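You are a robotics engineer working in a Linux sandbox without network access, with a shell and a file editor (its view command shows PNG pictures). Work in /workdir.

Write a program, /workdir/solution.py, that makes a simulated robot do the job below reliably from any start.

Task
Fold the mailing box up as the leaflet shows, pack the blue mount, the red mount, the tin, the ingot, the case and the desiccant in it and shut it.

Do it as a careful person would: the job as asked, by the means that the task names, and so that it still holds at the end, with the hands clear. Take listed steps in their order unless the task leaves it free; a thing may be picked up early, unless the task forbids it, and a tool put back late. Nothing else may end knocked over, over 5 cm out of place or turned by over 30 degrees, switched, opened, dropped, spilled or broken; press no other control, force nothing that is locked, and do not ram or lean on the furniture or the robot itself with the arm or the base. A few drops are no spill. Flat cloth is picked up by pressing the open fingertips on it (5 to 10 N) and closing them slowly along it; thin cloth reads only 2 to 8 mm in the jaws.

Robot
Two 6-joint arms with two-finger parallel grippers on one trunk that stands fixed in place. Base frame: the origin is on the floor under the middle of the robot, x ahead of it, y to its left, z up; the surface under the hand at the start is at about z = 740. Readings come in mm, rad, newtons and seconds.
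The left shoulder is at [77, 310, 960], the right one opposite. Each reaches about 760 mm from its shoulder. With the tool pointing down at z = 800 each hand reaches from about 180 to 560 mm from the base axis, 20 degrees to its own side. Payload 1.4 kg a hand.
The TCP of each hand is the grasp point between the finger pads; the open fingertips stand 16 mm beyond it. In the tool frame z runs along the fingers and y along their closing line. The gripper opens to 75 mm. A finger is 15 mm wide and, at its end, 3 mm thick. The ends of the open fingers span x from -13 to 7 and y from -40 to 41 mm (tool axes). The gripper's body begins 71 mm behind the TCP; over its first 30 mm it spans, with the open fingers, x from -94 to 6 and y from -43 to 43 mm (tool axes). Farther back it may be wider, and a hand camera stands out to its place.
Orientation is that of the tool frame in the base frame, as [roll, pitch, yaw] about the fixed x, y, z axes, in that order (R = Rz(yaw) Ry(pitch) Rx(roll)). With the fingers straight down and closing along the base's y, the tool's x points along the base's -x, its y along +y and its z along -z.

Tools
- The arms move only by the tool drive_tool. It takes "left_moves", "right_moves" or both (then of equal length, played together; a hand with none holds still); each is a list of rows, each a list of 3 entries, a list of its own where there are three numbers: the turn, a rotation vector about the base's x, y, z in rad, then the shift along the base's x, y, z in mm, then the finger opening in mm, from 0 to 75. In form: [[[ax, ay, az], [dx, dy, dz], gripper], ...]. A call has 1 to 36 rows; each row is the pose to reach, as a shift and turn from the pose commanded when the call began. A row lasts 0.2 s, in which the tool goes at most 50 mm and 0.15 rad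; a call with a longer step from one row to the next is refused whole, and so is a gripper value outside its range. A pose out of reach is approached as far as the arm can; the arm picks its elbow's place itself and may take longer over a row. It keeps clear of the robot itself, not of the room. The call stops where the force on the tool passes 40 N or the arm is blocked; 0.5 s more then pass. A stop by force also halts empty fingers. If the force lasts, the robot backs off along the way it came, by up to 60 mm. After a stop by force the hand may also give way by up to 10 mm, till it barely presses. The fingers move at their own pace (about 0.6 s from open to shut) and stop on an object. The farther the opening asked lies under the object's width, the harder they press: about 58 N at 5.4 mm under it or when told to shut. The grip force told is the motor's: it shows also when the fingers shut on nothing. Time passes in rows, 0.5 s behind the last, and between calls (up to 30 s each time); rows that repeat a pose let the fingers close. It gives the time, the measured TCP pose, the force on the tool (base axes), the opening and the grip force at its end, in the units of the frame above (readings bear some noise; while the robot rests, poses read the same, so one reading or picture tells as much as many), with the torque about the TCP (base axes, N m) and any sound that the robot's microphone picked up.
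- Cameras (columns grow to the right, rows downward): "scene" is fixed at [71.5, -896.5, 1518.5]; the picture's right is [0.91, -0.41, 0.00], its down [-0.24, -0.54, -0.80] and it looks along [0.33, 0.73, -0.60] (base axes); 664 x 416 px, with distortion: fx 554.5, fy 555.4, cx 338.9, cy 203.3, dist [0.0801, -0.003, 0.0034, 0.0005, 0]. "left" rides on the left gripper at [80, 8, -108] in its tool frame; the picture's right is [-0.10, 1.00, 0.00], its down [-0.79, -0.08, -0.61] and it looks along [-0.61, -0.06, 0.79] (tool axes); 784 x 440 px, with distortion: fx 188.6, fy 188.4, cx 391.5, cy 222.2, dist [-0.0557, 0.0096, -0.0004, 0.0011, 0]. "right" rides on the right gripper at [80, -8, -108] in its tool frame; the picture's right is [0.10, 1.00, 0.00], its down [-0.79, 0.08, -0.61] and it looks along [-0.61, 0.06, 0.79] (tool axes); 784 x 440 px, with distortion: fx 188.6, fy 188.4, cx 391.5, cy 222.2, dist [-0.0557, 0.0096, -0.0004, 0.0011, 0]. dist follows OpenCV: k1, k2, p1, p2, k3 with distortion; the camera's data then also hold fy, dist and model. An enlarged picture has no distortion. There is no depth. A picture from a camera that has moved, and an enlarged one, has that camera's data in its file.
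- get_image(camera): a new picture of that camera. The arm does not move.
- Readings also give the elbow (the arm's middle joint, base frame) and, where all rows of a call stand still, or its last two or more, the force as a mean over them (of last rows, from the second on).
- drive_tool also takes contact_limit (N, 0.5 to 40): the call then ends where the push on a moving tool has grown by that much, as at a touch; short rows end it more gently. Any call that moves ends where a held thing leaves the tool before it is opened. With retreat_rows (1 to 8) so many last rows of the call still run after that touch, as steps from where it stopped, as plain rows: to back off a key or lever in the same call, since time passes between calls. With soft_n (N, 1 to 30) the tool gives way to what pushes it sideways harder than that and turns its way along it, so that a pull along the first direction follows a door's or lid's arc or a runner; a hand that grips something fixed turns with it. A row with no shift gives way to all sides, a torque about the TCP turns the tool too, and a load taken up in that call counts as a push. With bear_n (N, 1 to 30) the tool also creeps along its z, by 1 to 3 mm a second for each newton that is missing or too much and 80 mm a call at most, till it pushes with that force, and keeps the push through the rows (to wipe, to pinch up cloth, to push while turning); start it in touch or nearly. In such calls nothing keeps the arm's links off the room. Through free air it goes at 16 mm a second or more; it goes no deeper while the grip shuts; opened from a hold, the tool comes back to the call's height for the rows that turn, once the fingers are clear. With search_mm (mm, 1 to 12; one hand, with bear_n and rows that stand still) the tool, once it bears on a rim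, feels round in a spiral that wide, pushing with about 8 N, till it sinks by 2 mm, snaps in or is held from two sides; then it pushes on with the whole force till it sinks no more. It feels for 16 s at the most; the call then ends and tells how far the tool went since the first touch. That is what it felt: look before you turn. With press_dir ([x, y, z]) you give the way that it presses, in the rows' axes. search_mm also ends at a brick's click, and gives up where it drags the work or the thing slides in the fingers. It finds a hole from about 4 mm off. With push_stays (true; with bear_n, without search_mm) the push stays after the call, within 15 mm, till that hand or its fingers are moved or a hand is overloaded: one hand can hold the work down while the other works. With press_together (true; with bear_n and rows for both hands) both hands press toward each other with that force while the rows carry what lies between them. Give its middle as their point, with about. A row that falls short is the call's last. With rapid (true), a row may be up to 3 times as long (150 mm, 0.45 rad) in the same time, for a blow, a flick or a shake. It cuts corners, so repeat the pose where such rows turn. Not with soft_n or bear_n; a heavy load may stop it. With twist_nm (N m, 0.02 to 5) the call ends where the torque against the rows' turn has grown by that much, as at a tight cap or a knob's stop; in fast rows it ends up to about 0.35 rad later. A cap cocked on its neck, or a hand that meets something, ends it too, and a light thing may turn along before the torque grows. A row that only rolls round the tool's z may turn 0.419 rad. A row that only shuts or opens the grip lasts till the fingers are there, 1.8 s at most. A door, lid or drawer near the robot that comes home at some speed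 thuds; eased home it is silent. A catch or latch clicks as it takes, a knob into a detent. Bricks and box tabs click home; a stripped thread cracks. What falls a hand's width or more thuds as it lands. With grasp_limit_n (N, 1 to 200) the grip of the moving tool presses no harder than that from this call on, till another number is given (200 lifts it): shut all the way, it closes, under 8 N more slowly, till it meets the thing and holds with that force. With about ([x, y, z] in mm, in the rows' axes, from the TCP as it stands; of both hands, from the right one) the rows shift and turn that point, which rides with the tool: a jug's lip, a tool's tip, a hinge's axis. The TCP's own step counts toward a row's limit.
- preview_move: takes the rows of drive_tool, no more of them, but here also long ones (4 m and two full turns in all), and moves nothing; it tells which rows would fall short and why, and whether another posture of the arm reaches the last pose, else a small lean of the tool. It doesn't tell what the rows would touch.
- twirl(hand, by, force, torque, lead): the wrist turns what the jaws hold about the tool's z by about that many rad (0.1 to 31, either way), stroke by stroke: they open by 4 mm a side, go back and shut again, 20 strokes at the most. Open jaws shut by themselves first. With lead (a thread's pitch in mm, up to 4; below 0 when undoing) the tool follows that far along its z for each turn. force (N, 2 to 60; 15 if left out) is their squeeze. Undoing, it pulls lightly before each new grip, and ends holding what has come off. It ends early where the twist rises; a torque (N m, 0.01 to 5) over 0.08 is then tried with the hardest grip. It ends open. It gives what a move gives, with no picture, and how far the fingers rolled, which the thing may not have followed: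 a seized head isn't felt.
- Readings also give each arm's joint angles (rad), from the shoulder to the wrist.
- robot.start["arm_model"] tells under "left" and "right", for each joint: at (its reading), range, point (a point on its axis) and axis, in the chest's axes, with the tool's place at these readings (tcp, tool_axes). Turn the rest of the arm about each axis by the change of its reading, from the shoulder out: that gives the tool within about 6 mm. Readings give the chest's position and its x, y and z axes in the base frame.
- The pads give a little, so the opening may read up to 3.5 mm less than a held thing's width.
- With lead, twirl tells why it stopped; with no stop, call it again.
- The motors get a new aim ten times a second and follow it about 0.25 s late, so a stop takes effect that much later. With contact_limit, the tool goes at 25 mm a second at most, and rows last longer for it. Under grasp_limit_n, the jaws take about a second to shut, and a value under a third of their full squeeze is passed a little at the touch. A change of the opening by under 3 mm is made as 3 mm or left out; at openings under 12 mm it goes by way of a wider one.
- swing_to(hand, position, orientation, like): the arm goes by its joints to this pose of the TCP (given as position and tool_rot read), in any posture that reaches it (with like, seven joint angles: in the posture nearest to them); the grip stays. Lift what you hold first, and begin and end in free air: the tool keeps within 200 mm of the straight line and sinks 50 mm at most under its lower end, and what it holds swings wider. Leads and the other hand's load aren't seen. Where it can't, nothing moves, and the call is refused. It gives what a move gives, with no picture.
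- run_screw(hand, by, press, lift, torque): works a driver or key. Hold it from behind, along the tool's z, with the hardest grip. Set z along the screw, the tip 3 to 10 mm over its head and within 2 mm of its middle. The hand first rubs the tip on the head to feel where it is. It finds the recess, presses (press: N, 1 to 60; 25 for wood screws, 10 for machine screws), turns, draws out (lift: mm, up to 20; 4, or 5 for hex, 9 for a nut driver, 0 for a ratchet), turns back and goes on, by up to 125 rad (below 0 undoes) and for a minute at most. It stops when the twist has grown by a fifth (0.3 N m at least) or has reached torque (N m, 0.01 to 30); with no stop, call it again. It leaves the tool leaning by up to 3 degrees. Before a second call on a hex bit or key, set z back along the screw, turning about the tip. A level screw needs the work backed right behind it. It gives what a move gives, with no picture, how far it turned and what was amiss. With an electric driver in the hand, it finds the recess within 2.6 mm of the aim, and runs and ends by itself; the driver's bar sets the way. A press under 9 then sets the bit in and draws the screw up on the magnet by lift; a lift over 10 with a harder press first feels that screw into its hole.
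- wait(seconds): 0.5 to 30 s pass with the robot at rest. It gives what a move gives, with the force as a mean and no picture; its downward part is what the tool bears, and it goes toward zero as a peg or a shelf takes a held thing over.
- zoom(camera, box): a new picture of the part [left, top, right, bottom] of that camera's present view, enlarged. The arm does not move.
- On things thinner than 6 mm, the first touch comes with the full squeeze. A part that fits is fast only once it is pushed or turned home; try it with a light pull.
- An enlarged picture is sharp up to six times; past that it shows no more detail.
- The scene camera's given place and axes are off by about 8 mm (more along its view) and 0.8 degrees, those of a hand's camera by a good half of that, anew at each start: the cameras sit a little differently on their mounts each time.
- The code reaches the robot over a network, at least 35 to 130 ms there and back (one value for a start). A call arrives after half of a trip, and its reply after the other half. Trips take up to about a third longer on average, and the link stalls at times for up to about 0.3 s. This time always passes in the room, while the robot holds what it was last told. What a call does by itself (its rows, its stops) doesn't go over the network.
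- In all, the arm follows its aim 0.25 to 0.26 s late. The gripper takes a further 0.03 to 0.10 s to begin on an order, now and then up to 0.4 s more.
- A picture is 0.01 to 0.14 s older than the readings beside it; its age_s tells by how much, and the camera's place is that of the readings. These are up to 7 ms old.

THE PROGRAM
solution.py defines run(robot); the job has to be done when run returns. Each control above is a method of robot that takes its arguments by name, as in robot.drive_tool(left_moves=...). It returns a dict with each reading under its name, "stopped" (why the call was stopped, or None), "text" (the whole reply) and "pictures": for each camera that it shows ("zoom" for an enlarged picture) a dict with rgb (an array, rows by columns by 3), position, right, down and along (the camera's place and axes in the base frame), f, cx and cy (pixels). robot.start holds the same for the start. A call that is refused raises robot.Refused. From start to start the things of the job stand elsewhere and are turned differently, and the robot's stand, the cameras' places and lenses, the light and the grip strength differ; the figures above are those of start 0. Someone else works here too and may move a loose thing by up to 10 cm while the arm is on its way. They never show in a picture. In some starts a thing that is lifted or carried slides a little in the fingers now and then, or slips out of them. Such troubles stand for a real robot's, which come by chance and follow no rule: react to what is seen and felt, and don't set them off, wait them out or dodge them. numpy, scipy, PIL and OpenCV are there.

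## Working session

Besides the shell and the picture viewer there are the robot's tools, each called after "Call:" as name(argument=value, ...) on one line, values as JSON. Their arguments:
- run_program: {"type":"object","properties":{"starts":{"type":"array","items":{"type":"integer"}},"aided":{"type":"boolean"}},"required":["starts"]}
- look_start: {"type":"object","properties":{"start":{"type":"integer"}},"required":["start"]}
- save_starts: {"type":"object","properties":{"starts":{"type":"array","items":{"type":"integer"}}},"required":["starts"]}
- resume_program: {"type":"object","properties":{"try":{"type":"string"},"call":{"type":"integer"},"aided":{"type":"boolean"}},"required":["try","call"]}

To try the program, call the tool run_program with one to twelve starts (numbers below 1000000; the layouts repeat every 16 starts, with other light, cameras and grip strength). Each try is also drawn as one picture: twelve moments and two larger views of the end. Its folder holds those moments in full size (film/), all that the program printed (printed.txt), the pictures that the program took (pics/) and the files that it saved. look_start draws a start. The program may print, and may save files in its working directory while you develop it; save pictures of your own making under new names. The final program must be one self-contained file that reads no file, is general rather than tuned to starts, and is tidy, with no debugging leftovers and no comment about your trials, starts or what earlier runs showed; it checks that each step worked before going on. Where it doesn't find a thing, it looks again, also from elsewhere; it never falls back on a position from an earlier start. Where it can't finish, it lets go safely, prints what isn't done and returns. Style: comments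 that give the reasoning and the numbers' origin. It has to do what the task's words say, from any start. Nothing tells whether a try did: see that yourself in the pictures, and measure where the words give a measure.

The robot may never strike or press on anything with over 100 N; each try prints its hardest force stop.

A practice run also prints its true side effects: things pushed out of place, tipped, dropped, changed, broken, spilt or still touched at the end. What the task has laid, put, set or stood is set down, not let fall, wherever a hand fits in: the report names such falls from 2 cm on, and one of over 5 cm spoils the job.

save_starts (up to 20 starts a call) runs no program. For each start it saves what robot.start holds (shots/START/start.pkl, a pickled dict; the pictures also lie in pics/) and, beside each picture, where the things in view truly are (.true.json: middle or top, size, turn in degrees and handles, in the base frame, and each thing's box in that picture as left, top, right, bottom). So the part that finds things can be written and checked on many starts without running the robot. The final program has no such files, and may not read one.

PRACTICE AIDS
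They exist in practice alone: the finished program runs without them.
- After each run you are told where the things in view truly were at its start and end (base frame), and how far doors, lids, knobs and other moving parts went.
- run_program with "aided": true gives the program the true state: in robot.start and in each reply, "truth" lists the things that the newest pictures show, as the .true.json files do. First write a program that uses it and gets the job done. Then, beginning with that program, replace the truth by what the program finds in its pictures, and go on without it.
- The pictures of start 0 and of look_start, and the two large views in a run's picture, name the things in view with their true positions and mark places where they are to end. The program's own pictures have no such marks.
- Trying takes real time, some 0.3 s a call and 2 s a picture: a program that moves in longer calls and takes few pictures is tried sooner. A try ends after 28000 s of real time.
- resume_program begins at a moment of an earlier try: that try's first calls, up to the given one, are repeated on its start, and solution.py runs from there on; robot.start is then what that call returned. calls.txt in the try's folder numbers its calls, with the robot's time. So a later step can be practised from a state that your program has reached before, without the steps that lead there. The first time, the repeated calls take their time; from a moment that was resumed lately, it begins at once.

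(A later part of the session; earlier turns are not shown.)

```bash
cd /workdir && cat src/h_steps.py
```

```text
# ---------------------------------------------------------------- the leaflet's steps

TRAY = (394, 120)  # where both hands reach the tray well


def lack(job):
    """The shift that the flat blank needs for the left hand to work on its far side."""
    x, y, _ = apply(job.box.pose, (120, 10, 0))
    goal = np.clip(y, 90, 330)
    reach = job.left.points[0, 0] + np.sqrt(445 ** 2 - (goal - job.left.points[0, 1]) ** 2)
    return np.array([np.clip(x, 420, min(reach, job.far - 55)) - x, goal - y, 0])


def fold_far_side(job):
    def act():
        if job.box.angles['far side'] < 58 and np.linalg.norm(lack(job)) > 16:
            drag(job, lack(job) + 10 * unit(lack(job)))
        else:
            stand_up(job, 'far', 20, 0, -1, job.spot(370, 187), job.spot(410, 187))

    job.look()
    repeat(job, 'the far side is not up', ['far side'], lambda: job.box.angles['far side'] > 76, act, 14)


def fold_near_side(job):
    def act():
        bring(job, job.spot(420, 187), 25, 12)
        stand_up(job, 'near', -40, 30, 1, job.spot(385, 160, 27), job.spot(380, 166))

    repeat(job, 'the near side is not up', ['near side'], lambda: job.box.angles['near side'] > 76, act, 10)


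def fold_front_ears(job):
    for side, u, holder in (('near', 60, upright(180, 45, -85)), ('far', -60, upright(155, 45, -100))):
        def act():
            bring(job, job.spot(380, 166), 20, 6)
            hold(job, job.right, (u, -165), holder, 8)
            turn_ear(job, side, 'front')
            unhold(job, job.right)

        name = side + ' front ear'
        repeat(job, f'the {name} is not folded', [name], lambda: job.box.angles[name] > 74, act)


def crease_front_wall(job):
    """Tips the tray over the front wall, which then stands off the table far enough for a finger."""
    def act():
        held = grab(job, 'near side', -35, 22, 32, 1)
        carry(job, held, job.spot(400, 170))
        tip_tray(job, 'front wall', held, 55)
        job.box.angles['front wall'] = spring_back(55)
        carry(job, held, job.spot(*TRAY))
        release(job, job.left, held)

    repeat(job, 'the front wall is not creased', ['front wall'], lambda: job.box.angles['front wall'] > 19, act)


def astride(v, z, lean, opening, which=1):
    """The right hand with its fingers in line with v, and the leading (1) or trailing one at a place."""
    return put(turn(Y, -8) @ upright(180, lean, -90), (0, v, z), finger(which * opening / 2))


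def roll_front_wall(job):
    """One finger lifts the wall, bends its end over the ears and leads that down inside.

    It keeps near the free edge: on a short lever it would push the wall so hard that the ears
    swing in under the inner wall. The other finger comes down outside, so that closing the two
    lays the plies together.
    """
    rig, arm = job.rig, job.right

    def touch(wall, top, inner, out):
        """The v and z of a fingertip that lies on the inner wall's back, `out` from its crease."""
        M = folded('inner wall', {'front wall': wall, 'wall top': top, 'inner wall': inner})
        return apply(M, (0, -141.3 - out, 0))[1:] - (2.5 * max(sin(wall + top + inner), 0), 0)

    def follow(way, mm):  # v, z, lean, opening, and the push along v and z
        rig.move(arm, [astride(*row[:4]) for row in way], [row[3] for row in way],
                 [np.array([0, *row[4:]]) for row in way], finger(way[-1][3] / 2), mm=mm, rad=0.05, rest=2)

    wall, top = job.box.angles['front wall'], max(job.box.angles['wall top'], 0)
    if job.box.angles['inner wall'] < 30:
        way = [(*touch(wall - 8 + t * (96 - wall), top + 5 * t, top / 6 + 4 * t, 22 + 9 * t),
                30 - 22 * t, 4 + 42 * t, 3 * t, 0) for t in np.linspace(0, 1, 5)]
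        job.approach(arm, astride(way[0][0] - 45, way[0][1], 30, 4), 4)
        follow(way, 10)
        for angle in (12, 25, 42, 60, 78):  # round the wall's top
            if angle > top:
                follow([(*touch(91, angle, 11, 31), 5, 46, 5 * cos(angle + 18), -5.5 * sin(angle + 18))], 6)
    else:  # its end is curled from an earlier roll, so the other finger raises it by its outside
        job.approach(arm, astride(-140, 30, 48, 75, -1), 75)
        way = ((-125, 26, 48, 75), (-92, 32, 40, 70), (-91, 40, 20, 52), (-92, 42, 8, 44))
        rig.move(arm, [astride(*row, -1) for row in way], [row[3] for row in way], 3 * Y, mm=8, rad=0.05)
    for v, z, *push in ((-50, 43, -0.5, -7), (-52, 36, -0.5, -11), (-57, 28, 0, -13), (-62, 18, 0, -11)):
        follow([(v, z, 0, v + 94, *push)], 6)
        if rig.tip(arm)[2] < 15:
            break
    if rig.tip(arm)[2] > 27:
        raise Failed('the inner wall does not go down')
    rig.move(arm, astride(-83, 6, 0, 0), [8], -6 * Z, mm=3, rest=2)
    rig.move(arm, [astride(-83, z, 0, 0) for z in (6, 20)], 26, mm=8)


def seat_tabs(job):
    """Squeezes the plies together, which brings the tabs over the slots, and strokes them in.

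    That takes a grip of about 10 N: under a hard one the inner wall sticks to the ears. The jaws
    land some 0.6 mm off what is asked, which makes 6 N, so the grip is tried till it reads right.
    """
    rig, arm, start, opening = job.rig, job.right, astride(-83, 30, 0, 0), 8.7
    for _ in range(12):
        with contextlib.suppress(Slipped):
            rig.move(arm, start, 14, mm=8)
            rig.grip(arm, opening, grasp_limit_n=200)
            opening += np.clip(arm.squeeze - 10, -8, 8) / 20
            for force in (10, 14, 18, 23) if 4 < arm.squeeze < 18 else ():
                if rig.heard.count('click') < 2 and rig.tip(arm)[2] > 14:  # else it has slid down
                    rig.move(arm, start, push=-force * Z, mm=4, rest=3)
            rig.move(arm, rig.where(arm), mm=8)  # the push ends before the fingers open
        if 'click' in rig.heard:
            break
    rig.grip(arm, 25)
    rig.move(arm, astride(-83, 80, 0, 0))


def press_wall_top(job, u):
    """Presses the inner wall's tabs into the floor's slots."""
    rig, arm, top = job.rig, job.right, put(upright(270, 8, -130), (u, -82, 52))
    job.rest(job.left)
    job.approach(arm, shift(0, 0, 10) @ top, 50)
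    rig.move(arm, [top] * 3, push=[-3 * Z, -10 * Z, -20 * Z], mm=8, rest=2)
    rig.move(arm, [top, shift(0, 0, 35) @ top], push=[-2 * Z, None])


def fold_front_wall(job):
    def curl():
        """Finds how far a wall that has sprung open keeps the bends of an earlier roll."""
        views = job.look('front wall')
        boxes = [Box(job.box.pose, {**job.box.angles, 'wall top': top, 'inner wall': inner})
                 for top, inner in ((0, 0), (25, 4), (50, 8), (50, 36), (50, 64))]
        job.box = max(boxes, key=lambda box: scan(views, box, 'front wall'))

    def act():
        if job.box.angles['front wall'] < 80:
            if job.box.angles['wall top'] > 20:
                curl()
            bring(job, job.spot(*TRAY), 20, 6)
            hold(job, job.left, (0, 60), upright(175, 36, 90), 18)
            try:
                roll_front_wall(job)
            except Failed:
                job.box.angles.update({'front wall': 48, 'wall top': 50, 'inner wall': 8})
                raise
            job.box.angles.update({'front wall': 90, 'wall top': 81, 'inner wall': 99, 'near side': 89,
                                   'far side': 89, 'near front ear': 90, 'far front ear': 90})
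            seat_tabs(job)
            unhold(job, job.left)
        else:  # the tabs stand in the slots' mouths, or beside them
            press_wall_top(job, 0)
            if 'click' not in rig.heard:
                job.approach(job.right, astride(-83, 65, 0, 0), 50)
                rig.move(job.right, astride(-83, 30, 0, 0), mm=15)
                seat_tabs(job)
        for u in (-50, 50):  # over each of the two tabs
            if rig.heard.count('click') == 1:
                press_wall_top(job, u)

    rig = job.rig
    rig.heard = ''
    repeat(job, 'the front wall has not clicked home', ['front wall'],
           lambda: 'click' in rig.heard and job.box.angles['front wall'] > 80, act, 6)


def fold_back_ears(job):
    """The right hand stands against the front wall, so that the tray can't turn with the ear."""
    rig, stopper = job.rig, put(upright(270, 45, -95), (0, -94.5, 18))
    for side in ('near', 'far'):
        def act():
            bring(job, job.spot(*TRAY), 20, 6)
            job.approach(job.right, shift(0, -20, 0) @ stopper, 70)
            rig.move(job.right, stopper, mm=8)
            turn_ear(job, side, 'back')
            rig.move(job.right, shift(0, -25, 7) @ stopper)

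        name = side + ' back ear'
        repeat(job, f'the {name} is not folded', [name], lambda: job.box.angles[name] > 74, act)


def fold_back_wall(job):
    """The wall stays up by a third of the way, and holds the lid off the table."""
    def act():
        bring(job, job.spot(*TRAY), 20, 6)
        held = grab(job, 'near side', 35, 24, -18, 1)
        carry(job, held, job.spot(400, 95, 10))
        tip_tray(job, 'back wall', held, 84)
        job.box.angles['back wall'] = 30
        carry(job, held, job.spot(405, 70))
        release(job, job.left, held)

    repeat(job, 'the back wall is not folded', ['back wall'], lambda: job.box.angles['back wall'] > 20, act)


def fold_wings(job):
    """The wrist's range takes a wing half of the way; a second grip takes it past square."""
    ways = {'near wing': ((job.spot(405, 70), (48, 28, 65, -1), 30, 105), (job.spot(405, 40, 13), (48, 28, 68, 1), 80, 157)),
            'far wing': ((job.spot(405, 40, 13), (48, 28, 90, -1), 0, 98), (job.spot(405, 40, 13), (35, 22, 40, 1), 75, 157))}
    for name, (start, finish) in ways.items():
        def act():
            place, *way = start if job.box.angles[name] < 40 else finish
            bring(job, place, 15, 4)
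            bend(job, name, *way)

        repeat(job, f'the {name} is not folded', ['back wall', name], lambda: job.box.angles[name] > 86, act, 6)


def fold_flap(job):
    """The flap is only folded square: it is its spring that holds the lid shut."""
    def act():
        bring(job, job.spot(405, 40, 13), 25, 14)
        bend(job, 'flap', (0, 17, -15, -1), 0, 94)

    repeat(job, 'the flap is not folded', ['back wall', 'flap'], lambda: job.box.angles['flap'] > 40, act)


def inside(job, item, pose, margin=0):
    """Whether an item stands where neither the walls nor the lid's wings and flap will meet it."""
    u, v, _ = apply(inv(job.box.pose), item.rim(pose)).T
    return min(89 - np.abs(u).max(), v.min() + 66, 80 - v.max()) > margin


def slot_for(job, item):
    """The item's slot, shifted if what is packed already leaves no room there for the fingers."""
    def worth(way):
        pose = job.box.pose @ rigid(turn(Z, yaw), (u + way[0], v + way[1], CARD))
        space = min([other.distance(item.rim(pose)).min() for other in job.items if other.packed] + [12])
        return space - 0.4 * np.hypot(*way) - 99 * (not inside(job, item, pose, 6)), pose

    u, v, yaw = item.slot
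    return max(map(worth, itertools.product(range(-18, 19, 3), repeat=2)), key=lambda pair: pair[0])[1]


def pack_item(job, item):
    """Brings an item to its slot, by way of a handier place if it can't be taken well for that."""
    def best(choices):
        return max(((plan_grasp(job, item, goals)[0], goals) for goals in choices), key=lambda pair: pair[0])

    wanted, leeway = [9, -5], 14  # merits under which it is set aside first; how far off it may stand
    for _ in range(10):
        slot = slot_for(job, item)
        merit, goals = best([alike(item, slot)])
        if wanted and merit < wanted[0]:
            barred = grid(MAP_X, MAP_Y, TABLE)[..., 1] > job.box.pose[1, 3] - 175
            other, places = best([[], *parking(job, item, barred)])
            if other > merit + 4:
                if transfer(job, item, places):
                    wanted.pop(0)
                else:
                    survey(job)
                continue
        if transfer(job, item, goals):
            item.pose, quality = item.match(job.look(), *slot[:2, 3], CARD)
            say('PLACED', item.name, apply(inv(job.box.pose), item.pose[:3, 3]), apply(inv(job.box.pose), slot[:3, 3]), quality, merit)
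            item.packed = quality > 0.4 and inside(job, item, item.pose) and gap(item.pose, slot)[0] < leeway
            if item.packed:
                return
            leeway = np.inf
        survey(job)
    raise Failed(f'the {item.name} is not packed')


def pack(job):
    bring(job, job.spot(403, 45), 20, 7)
    for item in job.items:
        if not item.packed:
            pack_item(job, item)


def sweep_lid(job):
    """The left hand brings the lid over, and holds it with the flap well above the front wall.

    While the lid is steep, the fingertip keeps to one spot of it: sliding, it would drag the box.
    """
    rig, wall, lid = job.rig, job.box.angles['back wall'], job.box.angles['lid']

    def behind(wall, lid, opening=75, out=139):
        lean = np.interp(wall + lid, [30, 90, 135, 155], [35, 20, 14, 35])
        place = apply(folded('lid', {'back wall': wall, 'lid': lid}), (0, 134.3 + out, 0))
        return put(turn(Y, -15) @ upright(180, lean, 90), place, finger(opening / 2))

    # The push would shift the box, so the right hand stands against its front wall.
    stopper = astride(-91.5, 25, 45, 0)
    job.approach(job.right, shift(0, -25, 5) @ stopper, 0)
    rig.move(job.right, stopper, mm=8)
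    job.approach(job.left, behind(wall, lid) @ shift(0, 18, -65), 75)
    way = [behind(a, lid) for a in np.linspace(wall, 90, 7)]
    rig.move(job.left, [way[0] @ shift(0, 18, 0)] + way, mm=22)
    rig.move(job.left, [behind(88, a) for a in np.linspace(lid, max(lid, 50), 7)[1:]], push=-Z, mm=22)
    rig.move(job.left, [behind(88, 60, 50, 120), behind(88, 67, 0, 100)], [50, 0], -Z, finger(0), mm=8)
    job.box.angles.update({'back wall': 88, 'lid': 67})


def tuck_flap(job):
    """A fingertip folds the flap under and draws it down; the pad's friction is ample for that.

    The other finger hovers over the lid, which it would hold down if the first one slid.
    """
    rig, arm, trailing = job.rig, job.right, finger(-37.5)

    def on_flap(lid, flap, out, lean):
        _, v, z = apply(folded('flap', {'back wall': 88, 'lid': lid, 'flap': flap}), (0, 297.6 + out, 0))
        return astride(v, z, lean, 75, -1)

    rig.move(arm, [astride(-140, 55, 45, 0), astride(-160, 140, 45, 0)], mm=25)
    rig.move(arm, [shift(0, -10, 25) @ on_flap(67, 53, 16, 38), shift(0, 0, 9) @ on_flap(67, 53, 16, 38)], 75,
             point=trailing, mm=15)
    rig.steer(arm, shift(0, 0, 6) @ on_flap(67, 53, 16, 38))
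    rig.steer(arm, shift(0, 0, -2) @ on_flap(70, 56, 16, 38))
    say('IS', rig.tip(arm, trailing))
    # The left hand's shut fingers, set on the table, bear the push from behind.
    brace = put(turn(Y, -8) @ upright(180, 14, 90), (0, 95, 0))
    rig.move(job.left, [shift(0, 20, 20) @ rig.where(job.left), shift(0, 25, 95) @ brace, shift(0, 15, 12) @ brace,
                        shift(0, 0, 5) @ brace], mm=25)
    rig.steer(job.left, shift(0, 0, 4) @ brace)
    rig.move(job.left, brace, push=-12 * Z, mm=5)
    way = ((70, 58, 16, 18, 0.5), (70, 72, 18, 18, 2.5), (71, 88, 20, 18, 4), (73, 102, 21, 17, 5))
    rig.move(arm, [on_flap(*row[:4]) for row in way], push=[row[4] * Y - 1.5 * Z for row in way], point=trailing, mm=5)
    say('IS', rig.tip(arm, trailing))
    # The flap's edge, some 14 mm under the fingertip, has to pass the inner wall at v = -78.
    for v, z in ((-63, 75), (-64, 66), (-65, 58), (-67, 49)):
        rig.steer(arm, astride(v, z, 15, 75, -1))
        say('IS', rig.tip(arm, trailing))
    rig.move(arm, [astride(-1, 63, 8, 75), astride(-12, 58, 1, 75)], push=[Y - 3 * Z, -3 * Z], point=finger(37.5), mm=5)
    say('IS', rig.tip(arm, trailing))
    press_lid(job)
    rig.move(job.left, [brace, shift(0, 20, 20) @ brace], mm=15)


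def press_lid(job):
    """Presses the lid home. On a flap that is outside, it stops 12 mm higher."""
    rig, arm, leading = job.rig, job.right, finger(37.5)
    rig.move(arm, [astride(-45, z, -6, 75) for z in (52, 50)], push=[-2 * Z, -4 * Z], point=leading, mm=6, rest=2)
    say('PRESS', rig.tip(arm, leading))
    if rig.tip(arm, leading)[2] > 56:
        raise Failed('the lid does not go home')
    rig.wait(6)
    rig.move(arm, shift(0, 0, 30) @ rig.where(arm), mm=8)
    job.box.angles.update({'back wall': 88, 'lid': 92, 'flap': 86, 'near wing': 90, 'far wing': 90,
                           'near back ear': 90, 'far back ear': 90})


def shut(job):
    def lid():
        """180 when the lid lies level; the flap is inside from 166 on."""
        return job.box.angles['back wall'] + job.box.angles['lid']

    def act():
        try:
            if lid() > 166:
                job.rest(job.left)
                job.approach(job.right, astride(-45, 95, -6, 75), 75)
                press_lid(job)
            else:
                sweep_lid(job)
                tuck_flap(job)
        except Failed:
            job.box.angles.update({'back wall': 65, 'lid': 48})  # where it springs back to
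            raise

    job.look('back wall', 'lid')
    repeat(job, 'the lid is not shut', ['back wall', 'lid'], lambda: lid() > 172, act, 5)
```

```bash
cd /workdir && ls runs | tail -15 && ls runs/098_start114 | head -40 && cat dev/sm.sh && cat solution.py && cat dev/build.py
```

```text
094_start131
095_start131
096_start131
097_start131
098_start112
098_start114
098_start117
098_start118
098_start120
098_start131
098_start141
098_start143
098_start147
098_start151
099_start114
calls.txt
ck_clear_way_78_108.8.pkl
ck_crease_front_wall_380_626.3.pkl
ck_end_1123_1903.3.pkl
ck_fold_back_ears_602_1027.4.pkl
ck_fold_back_wall_642_1117.3.pkl
ck_fold_far_side_140_199.5.pkl
ck_fold_flap_777_1358.1.pkl
ck_fold_front_ears_339_539.2.pkl
ck_fold_front_wall_404_664.0.pkl
ck_fold_near_side_226_349.9.pkl
ck_fold_wings_677_1169.0.pkl
ck_gauge_0_0.0.pkl
ck_pack_798_1399.5.pkl
ck_shut_1072_1808.3.pkl
film
film.png
full.txt
log.txt
looks
pics
printed.txt
solution.py
#!/bin/bash
# sm.sh RUN: troubles of each try
for r in /workdir/runs/$1*; do echo "== $(basename $r) $(tail -1 $r/log.txt | cut -c1-60)"; grep -v '\]     ' $r/log.txt | grep 'RAISE\|STEP\|False\|FAILED\|SURVEY' | sed 's/  */ /g; s/ cpu.*//; s/\[\([0-9]*\) [0-9]*s\]/\1/; s/STEP \(fold_\)\?//; s/SURVEY.*/S/; s/(the readings.*measured one//; s/; the commanded.*measured one//; s/ hand out of reach, approached as far as the arm can://; s/the force on the tool passed its limit/FORCE/; s/ g:58//; s/\(LOOK\|SPY\).*False.*/\1 False/; s/False \[.*/False/' | cut -c1-${2:-130} | head -${3:-45} | tr '\n' '|'; echo; done
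import sys, traceback
sys.path.insert(0,'/workdir/dev')
def run(robot):
    import exp
    exp.run(robot)
import glob
src='\n\n'.join(open(f).read() for f in sorted(glob.glob('/workdir/src/*.py')))
open('/workdir/dev/main.py','w').write(src)
```

```bash
cd /workdir && for s in 112 114 118 143; do echo == $s; grep -n "RAISE\|FORK" runs/098_start$s/log.txt | cut -c1-230; done
```

```text
== 112
126:[203 303s] FORK far side (58.9, 52.7, -3.5, 0, 41.5) 14
138:[218 330s] FORK far side (69.8, 56.1, -1, 18, 44.3) 23
149:[232 355s] RAISE the left hand is not where it was sent move:334 fork:1443 g:59 stand_up:1486
165:[255 396s] FORK far side (66.0, 49.9, -1, 0, 38.8) 43
192:[288 454s] FORK near side (72.8, 64.5, -5, 18, 44.3) 14
205:[304 482s] FORK near side (71.3, 58.0, -1, 10, 43.7) 28
227:[332 527s] FORK near side (65.7, 49.0, -1, 0, 40.6) 36
249:[360 573s] FORK near side (61.1, 38.8, -1, 18, 36.6) 42
== 114
106:[166 249s] FORK far side (58.6, 56.5, -3.5, 0, 56.4) 15
118:[181 277s] FORK far side (67.5, 56.5, -1, 18, 43.9) 27
129:[195 300s] RAISE the left hand is not where it was sent move:334 fork:1443 g:59 stand_up:1486
159:[235 372s] FORK near side (72.8, 45.8, -3.5, 0, 42.1) 14
172:[251 401s] FORK near side (74.2, 49.2, -1, 18, 44.1) 26
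185:[267 428s] FORK near side (66.5, 48.8, -1, 10, 40.8) 37
205:[292 465s] RAISE row 11 (left hand): the held thing left the tool; the commanded pose is now the measured one move:334 stand_up:1499 act:1589 repeat:1346
613:[823 1438s] RAISE row 1 (right hand): the held thing left the tool; the commanded pose is now the measured one swing:363 convey:1207 transfer:1256 g:59
677:[903 1562s] RAISE right hand out of reach, approached as far as the arm can: row 1 (row 1: the arm would meet the robot's body; short by 18.0 mm and 0.0 rad) move:334 transfer:1252 g:59 pack_item:1814
695:[932 1604s] RAISE right hand out of reach, approached as far as the arm can: row 2 (row 2: the arm would meet the robot's body; short by 10.0 mm and 0.0 rad) move:334 transfer:1252 g:59 pack_item:1814
== 118
112:[169 254s] FORK far side (61.4, 48.0, -3.5, 0, 44.2) 14
122:[181 275s] RAISE row 7 (left hand): the arm was blocked (hand on something outside); the commanded pose is now the measured one move:334 fork:1436 g:59 stand_up:1486
139:[204 312s] RAISE row 7 (left hand): the arm was blocked (hand on something outside); the commanded pose is now the measured one move:334 fork:1436 g:59 stand_up:1486
172:[247 388s] FORK near side (60.2, 44.8, -3.5, 0, 41.0) 14
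185:[263 416s] FORK near side (65.3, 53.8, -1, 18, 44.2) 24
198:[279 443s] FORK near side (66.9, 53.4, -1, 10, 42.9) 33
211:[295 470s] FORK near side (65.0, 49.6, -1, 0, 41.0) 40
233:[323 516s] FORK near side (62.4, 39.7, -1, 18, 39.7) 41
== 143
114:[177 268s] FORK far side (60.8, 43.7, -3.5, 0, 43.7) 14
126:[192 296s] FORK far side (68.1, 56.4, -1, 18, 43.4) 24
136:[204 319s] RAISE row 7 (left hand): the force on the tool passed its limit at 40 N (the readings are from after the stop); the commanded pose is now the measured one move:334 fork:1436 g:59 stand_up:1486
155:[230 365s] FORK far side (67.1, 39.5, -1, 0, 39.3) 42
181:[262 424s] FORK near side (74.4, 67.1, -5, 18, 43.7) 14
194:[278 452s] FORK near side (74.1, 48.4, -1, 10, 43.2) 27
216:[306 498s] FORK near side (66.3, 49.4, -1, 0, 39.0) 41
479:[656 1182s] RAISE a pose is out of the right arm's reach travel:882 view:862 spy:1179 g:59
```

```bash
cd /workdir && sed -n 107,150p runs/098_start112/log.txt | cut -c1-200; echo; sed -n 100,142p runs/098_start118/log.txt | cut -c1-200
```

```text
[178 260s]     look:924<repeat l tip [-28.  -37.4 124.4] lag [ 3.   0.3 -0.6] o 0.0 g 41.4 F [-2.3, 1.1, -2.0] m 29 
[181 263s]     look:924<repeat l tip [121.7 -42.3 127. ] lag [-3.3 -2.3  2. ] o 0.0 g 41.8 F [-10.0, 5.3, -2.2] m 32 
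[183 264s] LOOK look:928<repeat True [393.4 131.5  -9.1] moved [50.1 -1.8 -5.6] err [ 1.4 -0.5 -0.1] ev [567.3 671. ] {'far side': (0, 0.1)} 0.6s
[184 267s]     drag:1362<act l tip [-0.7 -1.3 33.6] lag [-0.7 -1.3  1.8] o 0.0 g 41.9 F [-7.7, 4.0, 1.4] m 41 
[185 268s]     drag:1362<act l tip [ 1.3 -2.2 21.7] lag [ 1.3 -2.2  3.7] o 0.0 g 42.2 F [3.0, -1.6, 1.6] m 43 
[186 270s]     drag:1363<act l tip [-1.3 -0.7  2.5] lag [-1.3 -0.7 -0.5] o 0.0 g 42.1 F [-3.6, 2.8, 7.9] m 47 
[187 272s]     drag:1365<act l tip [-47.7  -8.    2.3] lag [ 7.1  0.8 -0.7] o 0.0 g 42.0 F [4.2, -0.3, 5.0] m 54 
[188 273s]     drag:1366<act l tip [-48.3  -7.8  30. ] lag [-0.6  0.1 -2.3] o 0.0 g 41.5 F [-1.5, 0.7, -2.7] m 49 
[189 277s]     look:924<repeat l tip [-29.9  27.  124. ] lag [ 2.6  1.  -0.9] o 0.0 g 41.7 F [3.4, -3.5, 1.4] m 34 
[192 280s]     look:924<repeat l tip [122.9  15.2 124.2] lag [-2.1 -4.8 -0.8] o 0.0 g 41.7 F [-4.2, 3.2, 0.9] m 40 
[194 281s] LOOK look:928<repeat True [359.6 129.8 -11.1] moved [21.7 -1.6 -2. ] err [-0.4 -1.2 -0.1] ev [268.8 271. ] {'far side': (0, 0.1)} 0.3s
[195 284s]     fork:1425<stand_up l tip [114.9   1.9  33.6] lag [0.  1.9 2.2] o 75.0 g 0.0 F [-9.1, 4.8, 0.1] m 17 
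[196 284s]     fork:1425<stand_up l tip [113.9   1.2  24. ] lag [-1.   1.2  3.5] o 75.0 g 0.0 F [-5.3, 3.2, 1.9] m 18 
[197 287s]     fork:1427<stand_up l tip [111.8   0.    6.1] lag [10.   0.   0.9] o 75.0 g 0.1 F [9.2, -2.7, 2.4] m 25 
[198 289s]     fork:1430<stand_up l tip [108.   -0.3  -0.7] lag [-3.5 -0.3 -1.4] o 75.0 g 0.0 F [3.3, -1.5, 21.1] m 31 
[199 294s]     fork:1432<stand_up l tip [111.8   0.1  -1.8] lag [ 0.3  0.2 -2.5] o 58.9 g 11.1 F [2.2, -1.1, 20.7] m 31 
[200 296s]     fork:1436<stand_up l tip [105.7   0.3   9.4] lag [-3.7  0.3 -4.6] o 52.7 g 0.0 F [6.6, -3.3, 14.5] m 47 
[202 301s]     fork:1443<stand_up l tip [108.3   1.8  14.7] lag [ 3.9  2.1 -0.1] o 47.1 g 0.1 F [8.1, -4.1, -2.8] m 47 
[203 303s]     fork:1444<stand_up l tip [104.4  -0.8  61.8] lag [-1.2 -0.5 -5.1] o 75.0 g 0.1 F [-1.3, 0.5, -3.2] m 46 
[203 303s] FORK far side (58.9, 52.7, -3.5, 0, 41.5) 14
[204 304s]     look:924<repeat l tip [-50.7  22.6 124. ] lag [ 4.3 -0.3 -1. ] o 75.0 g 0.1 F [6.4, -4.1, 0.3] m 34 
[207 307s]     look:924<repeat l tip [122.8  18.5 125.5] lag [-2.2 -1.5  0.5] o 75.0 g 0.2 F [-11.8, 5.3, -1.6] m 38 
[209 308s] LOOK look:928<repeat True [358.2 130.6 -11.2] moved [-1.5  0.7 -0.1] err [-0.8 -1.4  0.8] ev [264.1 267. ] {'far side': (9, 8.9)} 0.3s
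[210 310s]     fork:1425<stand_up l tip [113.5  15.7  38.9] lag [-0.7 -2.3  0.8] o 75.0 g 0.0 F [-14.1, 7.3, 0.7] m 17 
[211 311s]     fork:1425<stand_up l tip [113.6  16.5  31.7] lag [-0.6 -1.5  3.5] o 75.0 g 0.1 F [0.9, -0.4, 2.0] m 19 
[212 314s]     fork:1427<stand_up l tip [110.1  16.7   5.3] lag [ 8.9 -1.3  0. ] o 75.0 g 0.0 F [-7.9, 3.5, 3.6] m 27 
[213 316s]     fork:1430<stand_up l tip [105.5  15.6  -0.8] lag [-4.4 -1.  -3.1] o 74.4 g 0.0 F [9.6, -3.5, 19.3] m 36 
[214 322s]     fork:1432<stand_up l tip [102.2  16.2  -1.4] lag [-7.6 -0.4 -3.8] o 69.8 g 10.3 F [3.9, 1.0, 19.4] m 36 
[215 324s]     fork:1436<stand_up l tip [96.1 16.4 11.3] lag [-10.   -0.1  -7.5] o 56.1 g 2.9 F [1.9, -1.4, 19.4] m 45 
[217 329s]     fork:1443<stand_up l tip [100.6  14.9  16.2] lag [ 3.8 -0.5 -0.8] o 49.9 g 0.0 F [-3.8, 3.5, 0.1] m 45 
[218 330s]     fork:1444<stand_up l tip [96.8 14.4 64.6] lag [-1.8 -1.  -3.6] o 74.7 g 0.1 F [-0.6, -0.1, -2.1] m 45 
[218 330s] FORK far side (69.8, 56.1, -1, 18, 44.3) 23
[219 332s]     look:924<repeat l tip [-52.7  24.5 123.4] lag [ 1.   1.2 -1.6] o 74.7 g 0.1 F [-4.4, 3.3, -2.2] m 34 
[222 335s]     look:924<repeat l tip [123.1  17.7 124.6] lag [-1.9 -2.3 -0.4] o 74.7 g 0.0 F [-7.6, 4.0, 0.1] m 38 
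[224 336s] LOOK look:928<repeat True [340.3 135.  -12.7] moved [-17.9   4.4  -1.5] err [-0.7 -2.   0.3] ev [257.4 259. ] {'far side': (20, 19.8)} 0.3s
[225 338s]     fork:1425<stand_up l tip [112.7  13.8  48. ] lag [0.8 3.8 1.4] o 74.7 g 0.0 F [-8.3, 3.9, -0.1] m 20 
[226 338s]     fork:1425<stand_up l tip [113.   12.9  40.9] lag [1.1 2.9 3.8] o 74.7 g 0.0 F [-0.2, -0.3, 1.0] m 21 
[227 341s]     fork:1427<stand_up l tip [108.1  12.6   5.1] lag [ 9.2  2.6 -0.1] o 75.0 g 0.5 F [8.8, -4.0, 3.0] m 31 
[228 344s]     fork:1430<stand_up l tip [102.3  11.8  -1.8] lag [-5.5 -0.9 -4.1] o 74.4 g 0.0 F [5.2, 0.4, 20.2] m 40 
[229 349s]     fork:1432<stand_up l tip [99.9 12.3 -1.8] lag [-8.  -0.3 -4.2] o 68.2 g 13.2 F [7.0, -2.2, 19.1] m 40 
[230 352s]     fork:1436<stand_up l tip [94.6 11.7 11.8] lag [-9.6 -1.  -6.6] o 52.4 g 4.4 F [1.4, 1.1, 16.4] m 46 
[232 355s]     fork:1443<stand_up l tip [185.6  -8.5  70.4] lag [ 80.2 -19.3  53.7] o 49.3 g 0.1 F [-4.7, 3.2, -0.1] m 41  stops so far: 1, the hardest at 40 N
[232 355s] RAISE the left hand is not where it was sent move:334 fork:1443 g:59 stand_up:1486
[232 355s] LETGO

[154 225s] STEP fold_far_side cpu 11
[155 229s]     look:924<fold_far_side l tip [-56.6  29.3 124.3] lag [-0.3  0.4 -0.7] o 74.9 g 0.1 F [3.2, 1.4, 3.1] m 8 
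[158 232s]     look:924<fold_far_side l tip [121.6  20.6 125.9] lag [-3.3  0.7  1. ] o 74.9 g 0.1 F [-7.5, 3.6, -0.6] m 18 
[160 233s] LOOK look:928<fold_far_side True [340.5 239.  -33.2] moved [-0.7 -0.  -0.1] err [-1.5 -4.  -0.2] ev [333.1 334. ] {} 0.2s
[161 234s]     fork:1425<stand_up l tip [115.1   1.5  33. ] lag [0.3 1.5 1.2] o 74.9 g 0.0 F [-5.8, 2.9, 0.5] m 18 
[162 235s]     fork:1425<stand_up l tip [116.2   0.9  22.9] lag [1.4 0.9 2.7] o 74.9 g 0.0 F [-0.7, 0.5, 2.7] m 18 
[163 238s]     fork:1427<stand_up l tip [110.9   0.8   4.5] lag [ 9.   0.8 -0.7] o 74.9 g 0.0 F [6.1, -3.4, 1.5] m 18 
[164 240s]     fork:1430<stand_up l tip [106.6  -2.5  -1.1] lag [-4.  -3.2 -1.9] o 74.9 g 0.1 F [1.7, -2.4, 21.2] m 18 
[165 245s]     fork:1432<stand_up l tip [109.6  -2.   -1.9] lag [-0.9 -2.7 -2.6] o 61.4 g 11.9 F [4.1, -2.0, 19.7] m 18 
[166 247s]     fork:1436<stand_up l tip [102.4  -3.    8.7] lag [-6.  -3.7 -5.8] o 48.0 g 0.2 F [6.8, -2.4, 12.0] m 17 
[168 252s]     fork:1443<stand_up l tip [103.9  -3.9  14. ] lag [ 3.8 -0.3 -1.3] o 49.9 g 0.0 F [-3.0, 2.1, 0.5] m 17 
[169 254s]     fork:1444<stand_up l tip [100.1  -3.6  64.9] lag [-1.2 -0.1 -2.3] o 74.9 g 0.1 F [-5.7, 4.3, -0.7] m 17 
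[169 254s] FORK far side (61.4, 48.0, -3.5, 0, 44.2) 14
[170 255s]     look:924<repeat l tip [-52.5  28.5 124.1] lag [ 3.3 -0.9 -0.9] o 74.9 g 0.0 F [5.8, -4.1, 0.0] m 7 
[173 258s]     look:924<repeat l tip [123.3  20.5 124.4] lag [-1.7  0.6 -0.6] o 74.9 g 0.0 F [-7.4, 2.8, 1.3] m 18 
[175 259s] LOOK look:928<repeat True [338.1 241.8 -33.8] moved [-2.4  2.8 -0.5] err [-0.9 -3.2  0.2] ev [332. 333.] {'far side': (10, 9.3)} 0.3s
[176 261s]     fork:1425<stand_up l tip [113.7  19.6  39. ] lag [-0.4  1.6  0.9] o 74.9 g 0.1 F [-1.8, 0.1, 1.8] m 15 
[177 262s]     fork:1425<stand_up l tip [114.5  19.4  30.6] lag [0.3 1.4 2.1] o 74.9 g 0.0 F [-0.1, 0.1, 0.7] m 15 
[178 264s]     fork:1427<stand_up l tip [108.9  18.5   4.3] lag [ 7.8  0.6 -1. ] o 74.9 g 0.1 F [-3.5, 0.3, 2.6] m 15 
[179 267s]     fork:1430<stand_up l tip [103.9  15.1  -1.9] lag [-4.8 -3.5 -4.3] o 74.2 g 0.0 F [8.5, -6.2, 19.5] m 15 
[180 272s]     fork:1432<stand_up l tip [102.4  15.9  -1.3] lag [-6.3 -2.6 -3.7] o 70.4 g 13.8 F [3.9, -4.3, 19.8] m 15 
[181 275s]     fork:1436<stand_up l tip [108.4  18.   20.1] lag [ 3.5 -0.5  1.1] o 52.2 g 0.0 F [1.1, 0.4, 2.2] m 12 stopped in row 7 (left hand): the arm was blocked (hand on something outside); the 
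[181 275s] RAISE row 7 (left hand): the arm was blocked (hand on something outside); the commanded pose is now the measured one move:334 fork:1436 g:59 stand_up:1486
[181 275s] LETGO
[182 275s]       film {'fs': 20.1} [329.0, 252.0, 741.0] -34.0
[183 276s]     let_go:892<repeat l tip [98.1 14.9 14.5] lag [-10.3  -3.1  -5.6] o 43.2 g 0.1 F [3.7, -1.6, -3.0] m 13  stops so far: 1
[184 278s]     let_go:893<repeat l tip [103.1  15.4  17. ] lag [-5.3 -2.7 -3.1] o 58.9 g 0.1 F [1.0, -0.2, 0.2] m 13  stops so far: 1
[185 279s]     let_go:894<repeat l tip [72.  11.6 49.2] lag [-11.3  -3.6  -8.2] o 59.2 g 0.2 F [6.3, -2.0, -3.5] m 12  stops so far: 1
[187 282s]     look:924<repeat l tip [-54.2  28.5 123.2] lag [ 0.1 -2.1 -1.8] o 59.2 g 0.1 F [3.2, -1.7, -2.1] m 7  stops so far: 1
[190 285s]     look:924<repeat l tip [122.6  22.3 125.7] lag [-2.3  2.3  0.7] o 59.2 g 0.2 F [7.2, -1.7, 0.0] m 18  stops so far: 1
[193 290s]     look:924<repeat l tip [-37.6 170.  125.7] lag [2.4 0.  0.7] o 59.2 g 0.0 F [4.3, -0.5, -0.3] m 29  stops so far: 1
[196 294s]     look:924<repeat l tip [ 63.  207.8 128. ] lag [-1.3  3.   3. ] o 59.2 g 0.1 F [-4.3, 0.3, 0.0] m 1  stops so far: 1
[198 295s] LOOK look:928<repeat True [328.7 249.2 -34.6] moved [-9.4  7.4 -0.8] err [-1.3 -2.8 -0.6] ev [807.4 821. ] {'far side': (20, 20.1)} 0.7s
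[199 298s]     fork:1425<stand_up l tip [114.2   9.6  47.5] lag [ 2.4 -0.4  1. ] o 74.9 g 0.0 F [2.3, 0.2, 1.9] m 15  stops so far: 1
[200 299s]     fork:1425<stand_up l tip [112.8   9.4  38.2] lag [ 0.9 -0.6  1.1] o 74.9 g 0.0 F [-0.3, -0.3, 1.7] m 15  stops so far: 1
[201 302s]     fork:1427<stand_up l tip [108.3   8.4   4. ] lag [ 9.4 -1.6 -1.3] o 74.9 g 0.0 F [4.7, -3.4, -0.1] m 15  stops so far: 1
[202 304s]     fork:1430<stand_up l tip [103.3   5.8  -1.9] lag [-4.7 -2.4 -4.3] o 74.6 g 0.0 F [9.2, -6.2, 19.7] m 15  stops so far: 1
[203 310s]     fork:1432<stand_up l tip [100.2   5.6  -2.1] lag [-7.8 -2.6 -4.4] o 69.4 g 7.6 F [4.7, -4.4, 18.9] m 15  stops so far: 1
[204 312s]     fork:1436<stand_up l tip [106.5   8.9  19.2] lag [2.2 0.7 0.4] o 48.3 g 0.0 F [-1.4, 1.5, 2.9] m 13 stopped in row 7 (left hand): the arm was blocked (hand on something outside); the co
[204 312s] RAISE row 7 (left hand): the arm was blocked (hand on something outside); the commanded pose is now the measured one move:334 fork:1436 g:59 stand_up:1486
[204 312s] LETGO
[205 312s]       film {'fs': 28.4} [320.0, 260.0, 741.0] -35.0
[206 313s]     let_go:892<repeat l tip [95.9  6.1 13.2] lag [-10.6  -2.8  -6. ] o 39.4 g 0.1 F [-0.1, 0.6, -0.9] m 13  stops so far: 2
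```

Call:
resume_program(try="098_start114", call=405, aided=true)

```text
start 114: the program ran to its end; ended at 1464 s after 467 calls; force stops 1, the hardest at 40 N; side effects: none; picture: runs/100_start114/film.png
truly, at the start (base frame, mm): mailing box middle [363.0, 121.0, 741.0], turned -15.0 degrees; blue mount middle [325.0, -118.0, 749.0], turned 123.0 degrees; mailing box inside top [364.0, 123.0, 743.0], turned -15.0 degrees; red mount middle [447.0, -154.0, 749.0], turned -4.0 degrees; tin middle [226.0, -216.0, 750.0], turned -33.0 degrees; ingot middle [425.0, -288.0, 748.0], turned 118.0 degrees; case middle [521.0, -114.0, 749.0], turned 45.0 degrees; desiccant middle [522.0, -42.0, 751.0], turned 105.0 degrees; mailing box left front ear middle [217.0, 44.0, 741.0], turned to -0.0 degrees (shut 90.0, open 0.0); mailing box front wall middle [334.0, 14.0, 741.0], turned to -0.0 degrees (shut 90.0, open 0.0); mailing box wall top middle [327.0, -12.0, 741.0], turned to -0.0 degrees (shut 90.0, open 0.0); mailing box left side middle [247.0, 153.0, 741.0], turned to 0.0 degrees (shut 90.0, open 0.0); mailing box inner wall middle [320.0, -38.0, 741.0], turned to 0.0 degrees (shut 90.0, open 0.0); mailing box right front ear middle [450.0, -19.0, 741.0], turned to -0.0 degrees (shut 90.0, open 0.0); mailing box left back ear middle [276.0, 259.0, 741.0], turned to 0.0 degrees (shut 90.0, open 0.0); mailing box back wall middle [392.0, 228.0, 741.0], turned to -0.0 degrees (shut 90.0, open 0.0)
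truly, at the end (base frame, mm): mailing box middle [402.0, 65.0, 741.0], turned 2.0 degrees; blue mount middle [324.0, -151.0, 749.0], turned 122.0 degrees; mailing box inside top [402.0, 67.0, 743.0], turned 2.0 degrees; red mount middle [447.0, -154.0, 749.0], turned -4.0 degrees; tin middle [226.0, -216.0, 750.0], turned -33.0 degrees; ingot middle [425.0, -288.0, 748.0], turned 118.0 degrees; case middle [492.0, -234.0, 749.0], turned 99.0 degrees; desiccant middle [311.0, -257.0, 751.0], turned -21.0 degrees; mailing box right lid wing middle [504.0, 272.0, 806.0], turned to 1.0 degrees (shut 90.0, open 0.0); mailing box lid flap middle [390.0, 354.0, 852.0], turned to 0.5 degrees (shut 90.0, open 0.0); mailing box lid middle [394.0, 265.0, 804.0], turned to -0.7 degrees (shut 90.0, open 0.0); mailing box right back ear middle [468.0, 154.0, 766.0], turned to 83.4 degrees (shut 90.0, open 0.0); mailing box back wall middle [397.0, 173.0, 753.0], turned to 29.2 degrees (shut 90.0, open 0.0); mailing box left lid wing middle [283.0, 263.0, 806.0], turned to 1.2 degrees (shut 90.0, open 0.0); leaflet middle [755.0, 220.0, 873.0], turned -91.0 degrees; mailing box left back ear middle [329.0, 148.0, 766.0], turned to 84.3 degrees (shut 90.0, open 0.0)
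truly, parts that move: mailing box left front ear turns from 90 (shut) to 0 (open) degrees: -0 at the start, -22 to 145.9 on the way, 89.6 at the end; mailing box front wall turns from 90 (shut) to 0 (open) degrees: -0 at the start, -0.7 to 91.8 on the way, 89.5 at the end; mailing box wall top turns from 90 (shut) to 0 (open) degrees: -0 at the start, -0.5 to 98.8 on the way, 79.4 at the end; mailing box left side turns from 90 (shut) to 0 (open) degrees: 0 at the start, 0 to 145.7 on the way, 89.8 at the end; mailing box inner wall turns from 90 (shut) to 0 (open) degrees: 0 at the start, 0 to 110.1 on the way, 99.6 at the end; mailing box right front ear turns from 90 (shut) to 0 (open) degrees: -0 at the start, -25 to 146 on the way, 89.6 at the end; mailing box left back ear turns from 90 (shut) to 0 (open) degrees: 0 at the start, -22.4 to 145 on the way, 84.3 at the end; mailing box back wall turns from 90 (shut) to 0 (open) degrees: -0 at the start, -1.9 to 74.2 on the way, 29.2 at the end
```

```bash
cd /workdir && dev/sm.sh 100 200; grep -n "seat_tabs\|press_wall" runs/100_start114/log.txt | cut -c1-220 | head -50; tail -5 runs/100_start114/log.txt | cut -c1-400; cat runs/100_start114/printed.txt | head
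```

```text
== 100_start114 [881 1461s]       film {'bw': 29.2, 'nw': 1.2, 'nbe': 84.3, 
414 front_ears|419 RAISE row 10 (left hand): the arm was blocked (arm near the robot's body) swing:368 travel:885 approach:890 bend:1538|455 LOOK False|467 RAISE no card is in the fingers bend:1540 turn_ear:1552 act:1604 repeat:1351|489 crease_front_wall|513 front_wall|552 back_ears|592 back_wall|627 wings|631 RAISE no card is in the fingers bend:1540 act:1777 repeat:1351 fold_wings:1779|652 RAISE no card is in the fingers bend:1540 act:1777 repeat:1351 fold_wings:1779|673 RAISE no card is in the fingers bend:1540 act:1777 repeat:1351 fold_wings:1779|694 RAISE no card is in the fingers bend:1540 act:1777 repeat:1351 fold_wings:1779|715 RAISE no card is in the fingers bend:1540 act:1777 repeat:1351 fold_wings:1779|736 RAISE no card is in the fingers bend:1540 act:1777 repeat:1351 fold_wings:1779|753 RAISE the near wing is not folded fold_wings:1779 do:1948 run:96 run:5|758 RAISE no card is in the fingers bend:1540 act:1777 repeat:1351 fold_wings:1779|779 RAISE no card is in the fingers bend:1540 act:1777 repeat:1351 fold_wings:1779|800 RAISE no card is in the fingers bend:1540 act:1777 repeat:1351 fold_wings:1779|821 RAISE no card is in the fingers bend:1540 act:1777 repeat:1351 fold_wings:1779|842 RAISE no card is in the fingers bend:1540 act:1777 repeat:1351 fold_wings:1779|863 RAISE no card is in the fingers bend:1540 act:1777 repeat:1351 fold_wings:1779|880 RAISE the near wing is not folded fold_wings:1779 do:1951 run:96 run:5|880 FAILED Failed('the near wing is not folded') run:96 do:1951 fold_wings:1779 repeat:1358|
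93:[531 857s]     seat_tabs:1679<act r tip [ -0.6 -85.9  24.4] lag [-0.6 -2.8 -5.6] o 13.9 g 0.5 F [0.8, 0.8, -2.2] m 39  stops so far: 2, the hardest at 40 N
94:[532 858s]     seat_tabs:1680<act r tip [ -0.5 -87.9  25.7] lag [-0.5 -4.9 -4.3] o 9.2 g 7.4 F [-3.8, -4.8, 0.5] m 39  stops so far: 2, the hardest at 40 N
95:[533 862s]     seat_tabs:1684<act r tip [ -0.9 -89.2  21.7] lag [-0.9 -6.2 -8.3] o 9.3 g 7.7 F [1.1, 0.9, 7.0] m 39  stops so far: 2, the hardest at 40 N
96:[534 864s]     seat_tabs:1684<act r tip [ -1.4 -89.6  20.1] lag [-1.4 -6.6 -9.9] o 9.4 g 7.9 F [2.1, 1.7, 10.5] m 39  heard: click, click stops so far: 2, the hardest at 40 N
97:[535 865s]     seat_tabs:1685<act r tip [ -0.9 -88.7  22.3] lag [0.5 0.8 2.2] o 9.4 g 7.5 F [-6.9, -6.5, 0.6] m 39  stops so far: 2, the hardest at 40 N
98:[536 867s]     seat_tabs:1688<act r tip [ -0.4 -88.9  22.8] lag [1.  0.7 2.7] o 25.3 g 0.1 F [-1.5, -2.4, 0.2] m 39  stops so far: 2, the hardest at 40 N
99:[537 868s]     seat_tabs:1689<act r tip [ -0.1 -85.   77.4] lag [-0.1 -2.  -2.6] o 25.3 g 0.0 F [11.3, 9.8, -0.7] m 31  stops so far: 2, the hardest at 40 N
[878 1460s]     look:929<repeat l tip [110.9 249.2 159.4] lag [-1.1 -1.5  1.4] o 16.1 g 0.0 F [-6.9, -0.8, -1.4] m 31  stops so far: 2, the hardest at 40 N
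[880 1461s] LOOK look:933<repeat True [404.8  78.4   2.7] moved [-0.2  0.5 -0. ] err [ 2.8 13.4  0.7] ev [795.4 886. ] {'front wall': (93, 89.5), 'wall top': (83, 79.4), 'back wall': (33, 29.2), 'lid': (-4, -0.7), 'near side': (86, 89.8), 'near wing': (3, 1.2), 'near front ear': (86, 89.6), 'far side': (92, 88.7)} 2.1s
[880 1461s] RAISE the near wing is not folded fold_wings:1779 do:1951 run:96 run:5
[880 1461s] FAILED Failed('the near wing is not folded') run:96 do:1951 fold_wings:1779 repeat:1358
[881 1461s]       film {'bw': 29.2, 'nw': 1.2, 'nbe': 84.3, 'fbe': 83.4} [402.0, 65.0, 741.0] 2.0
```

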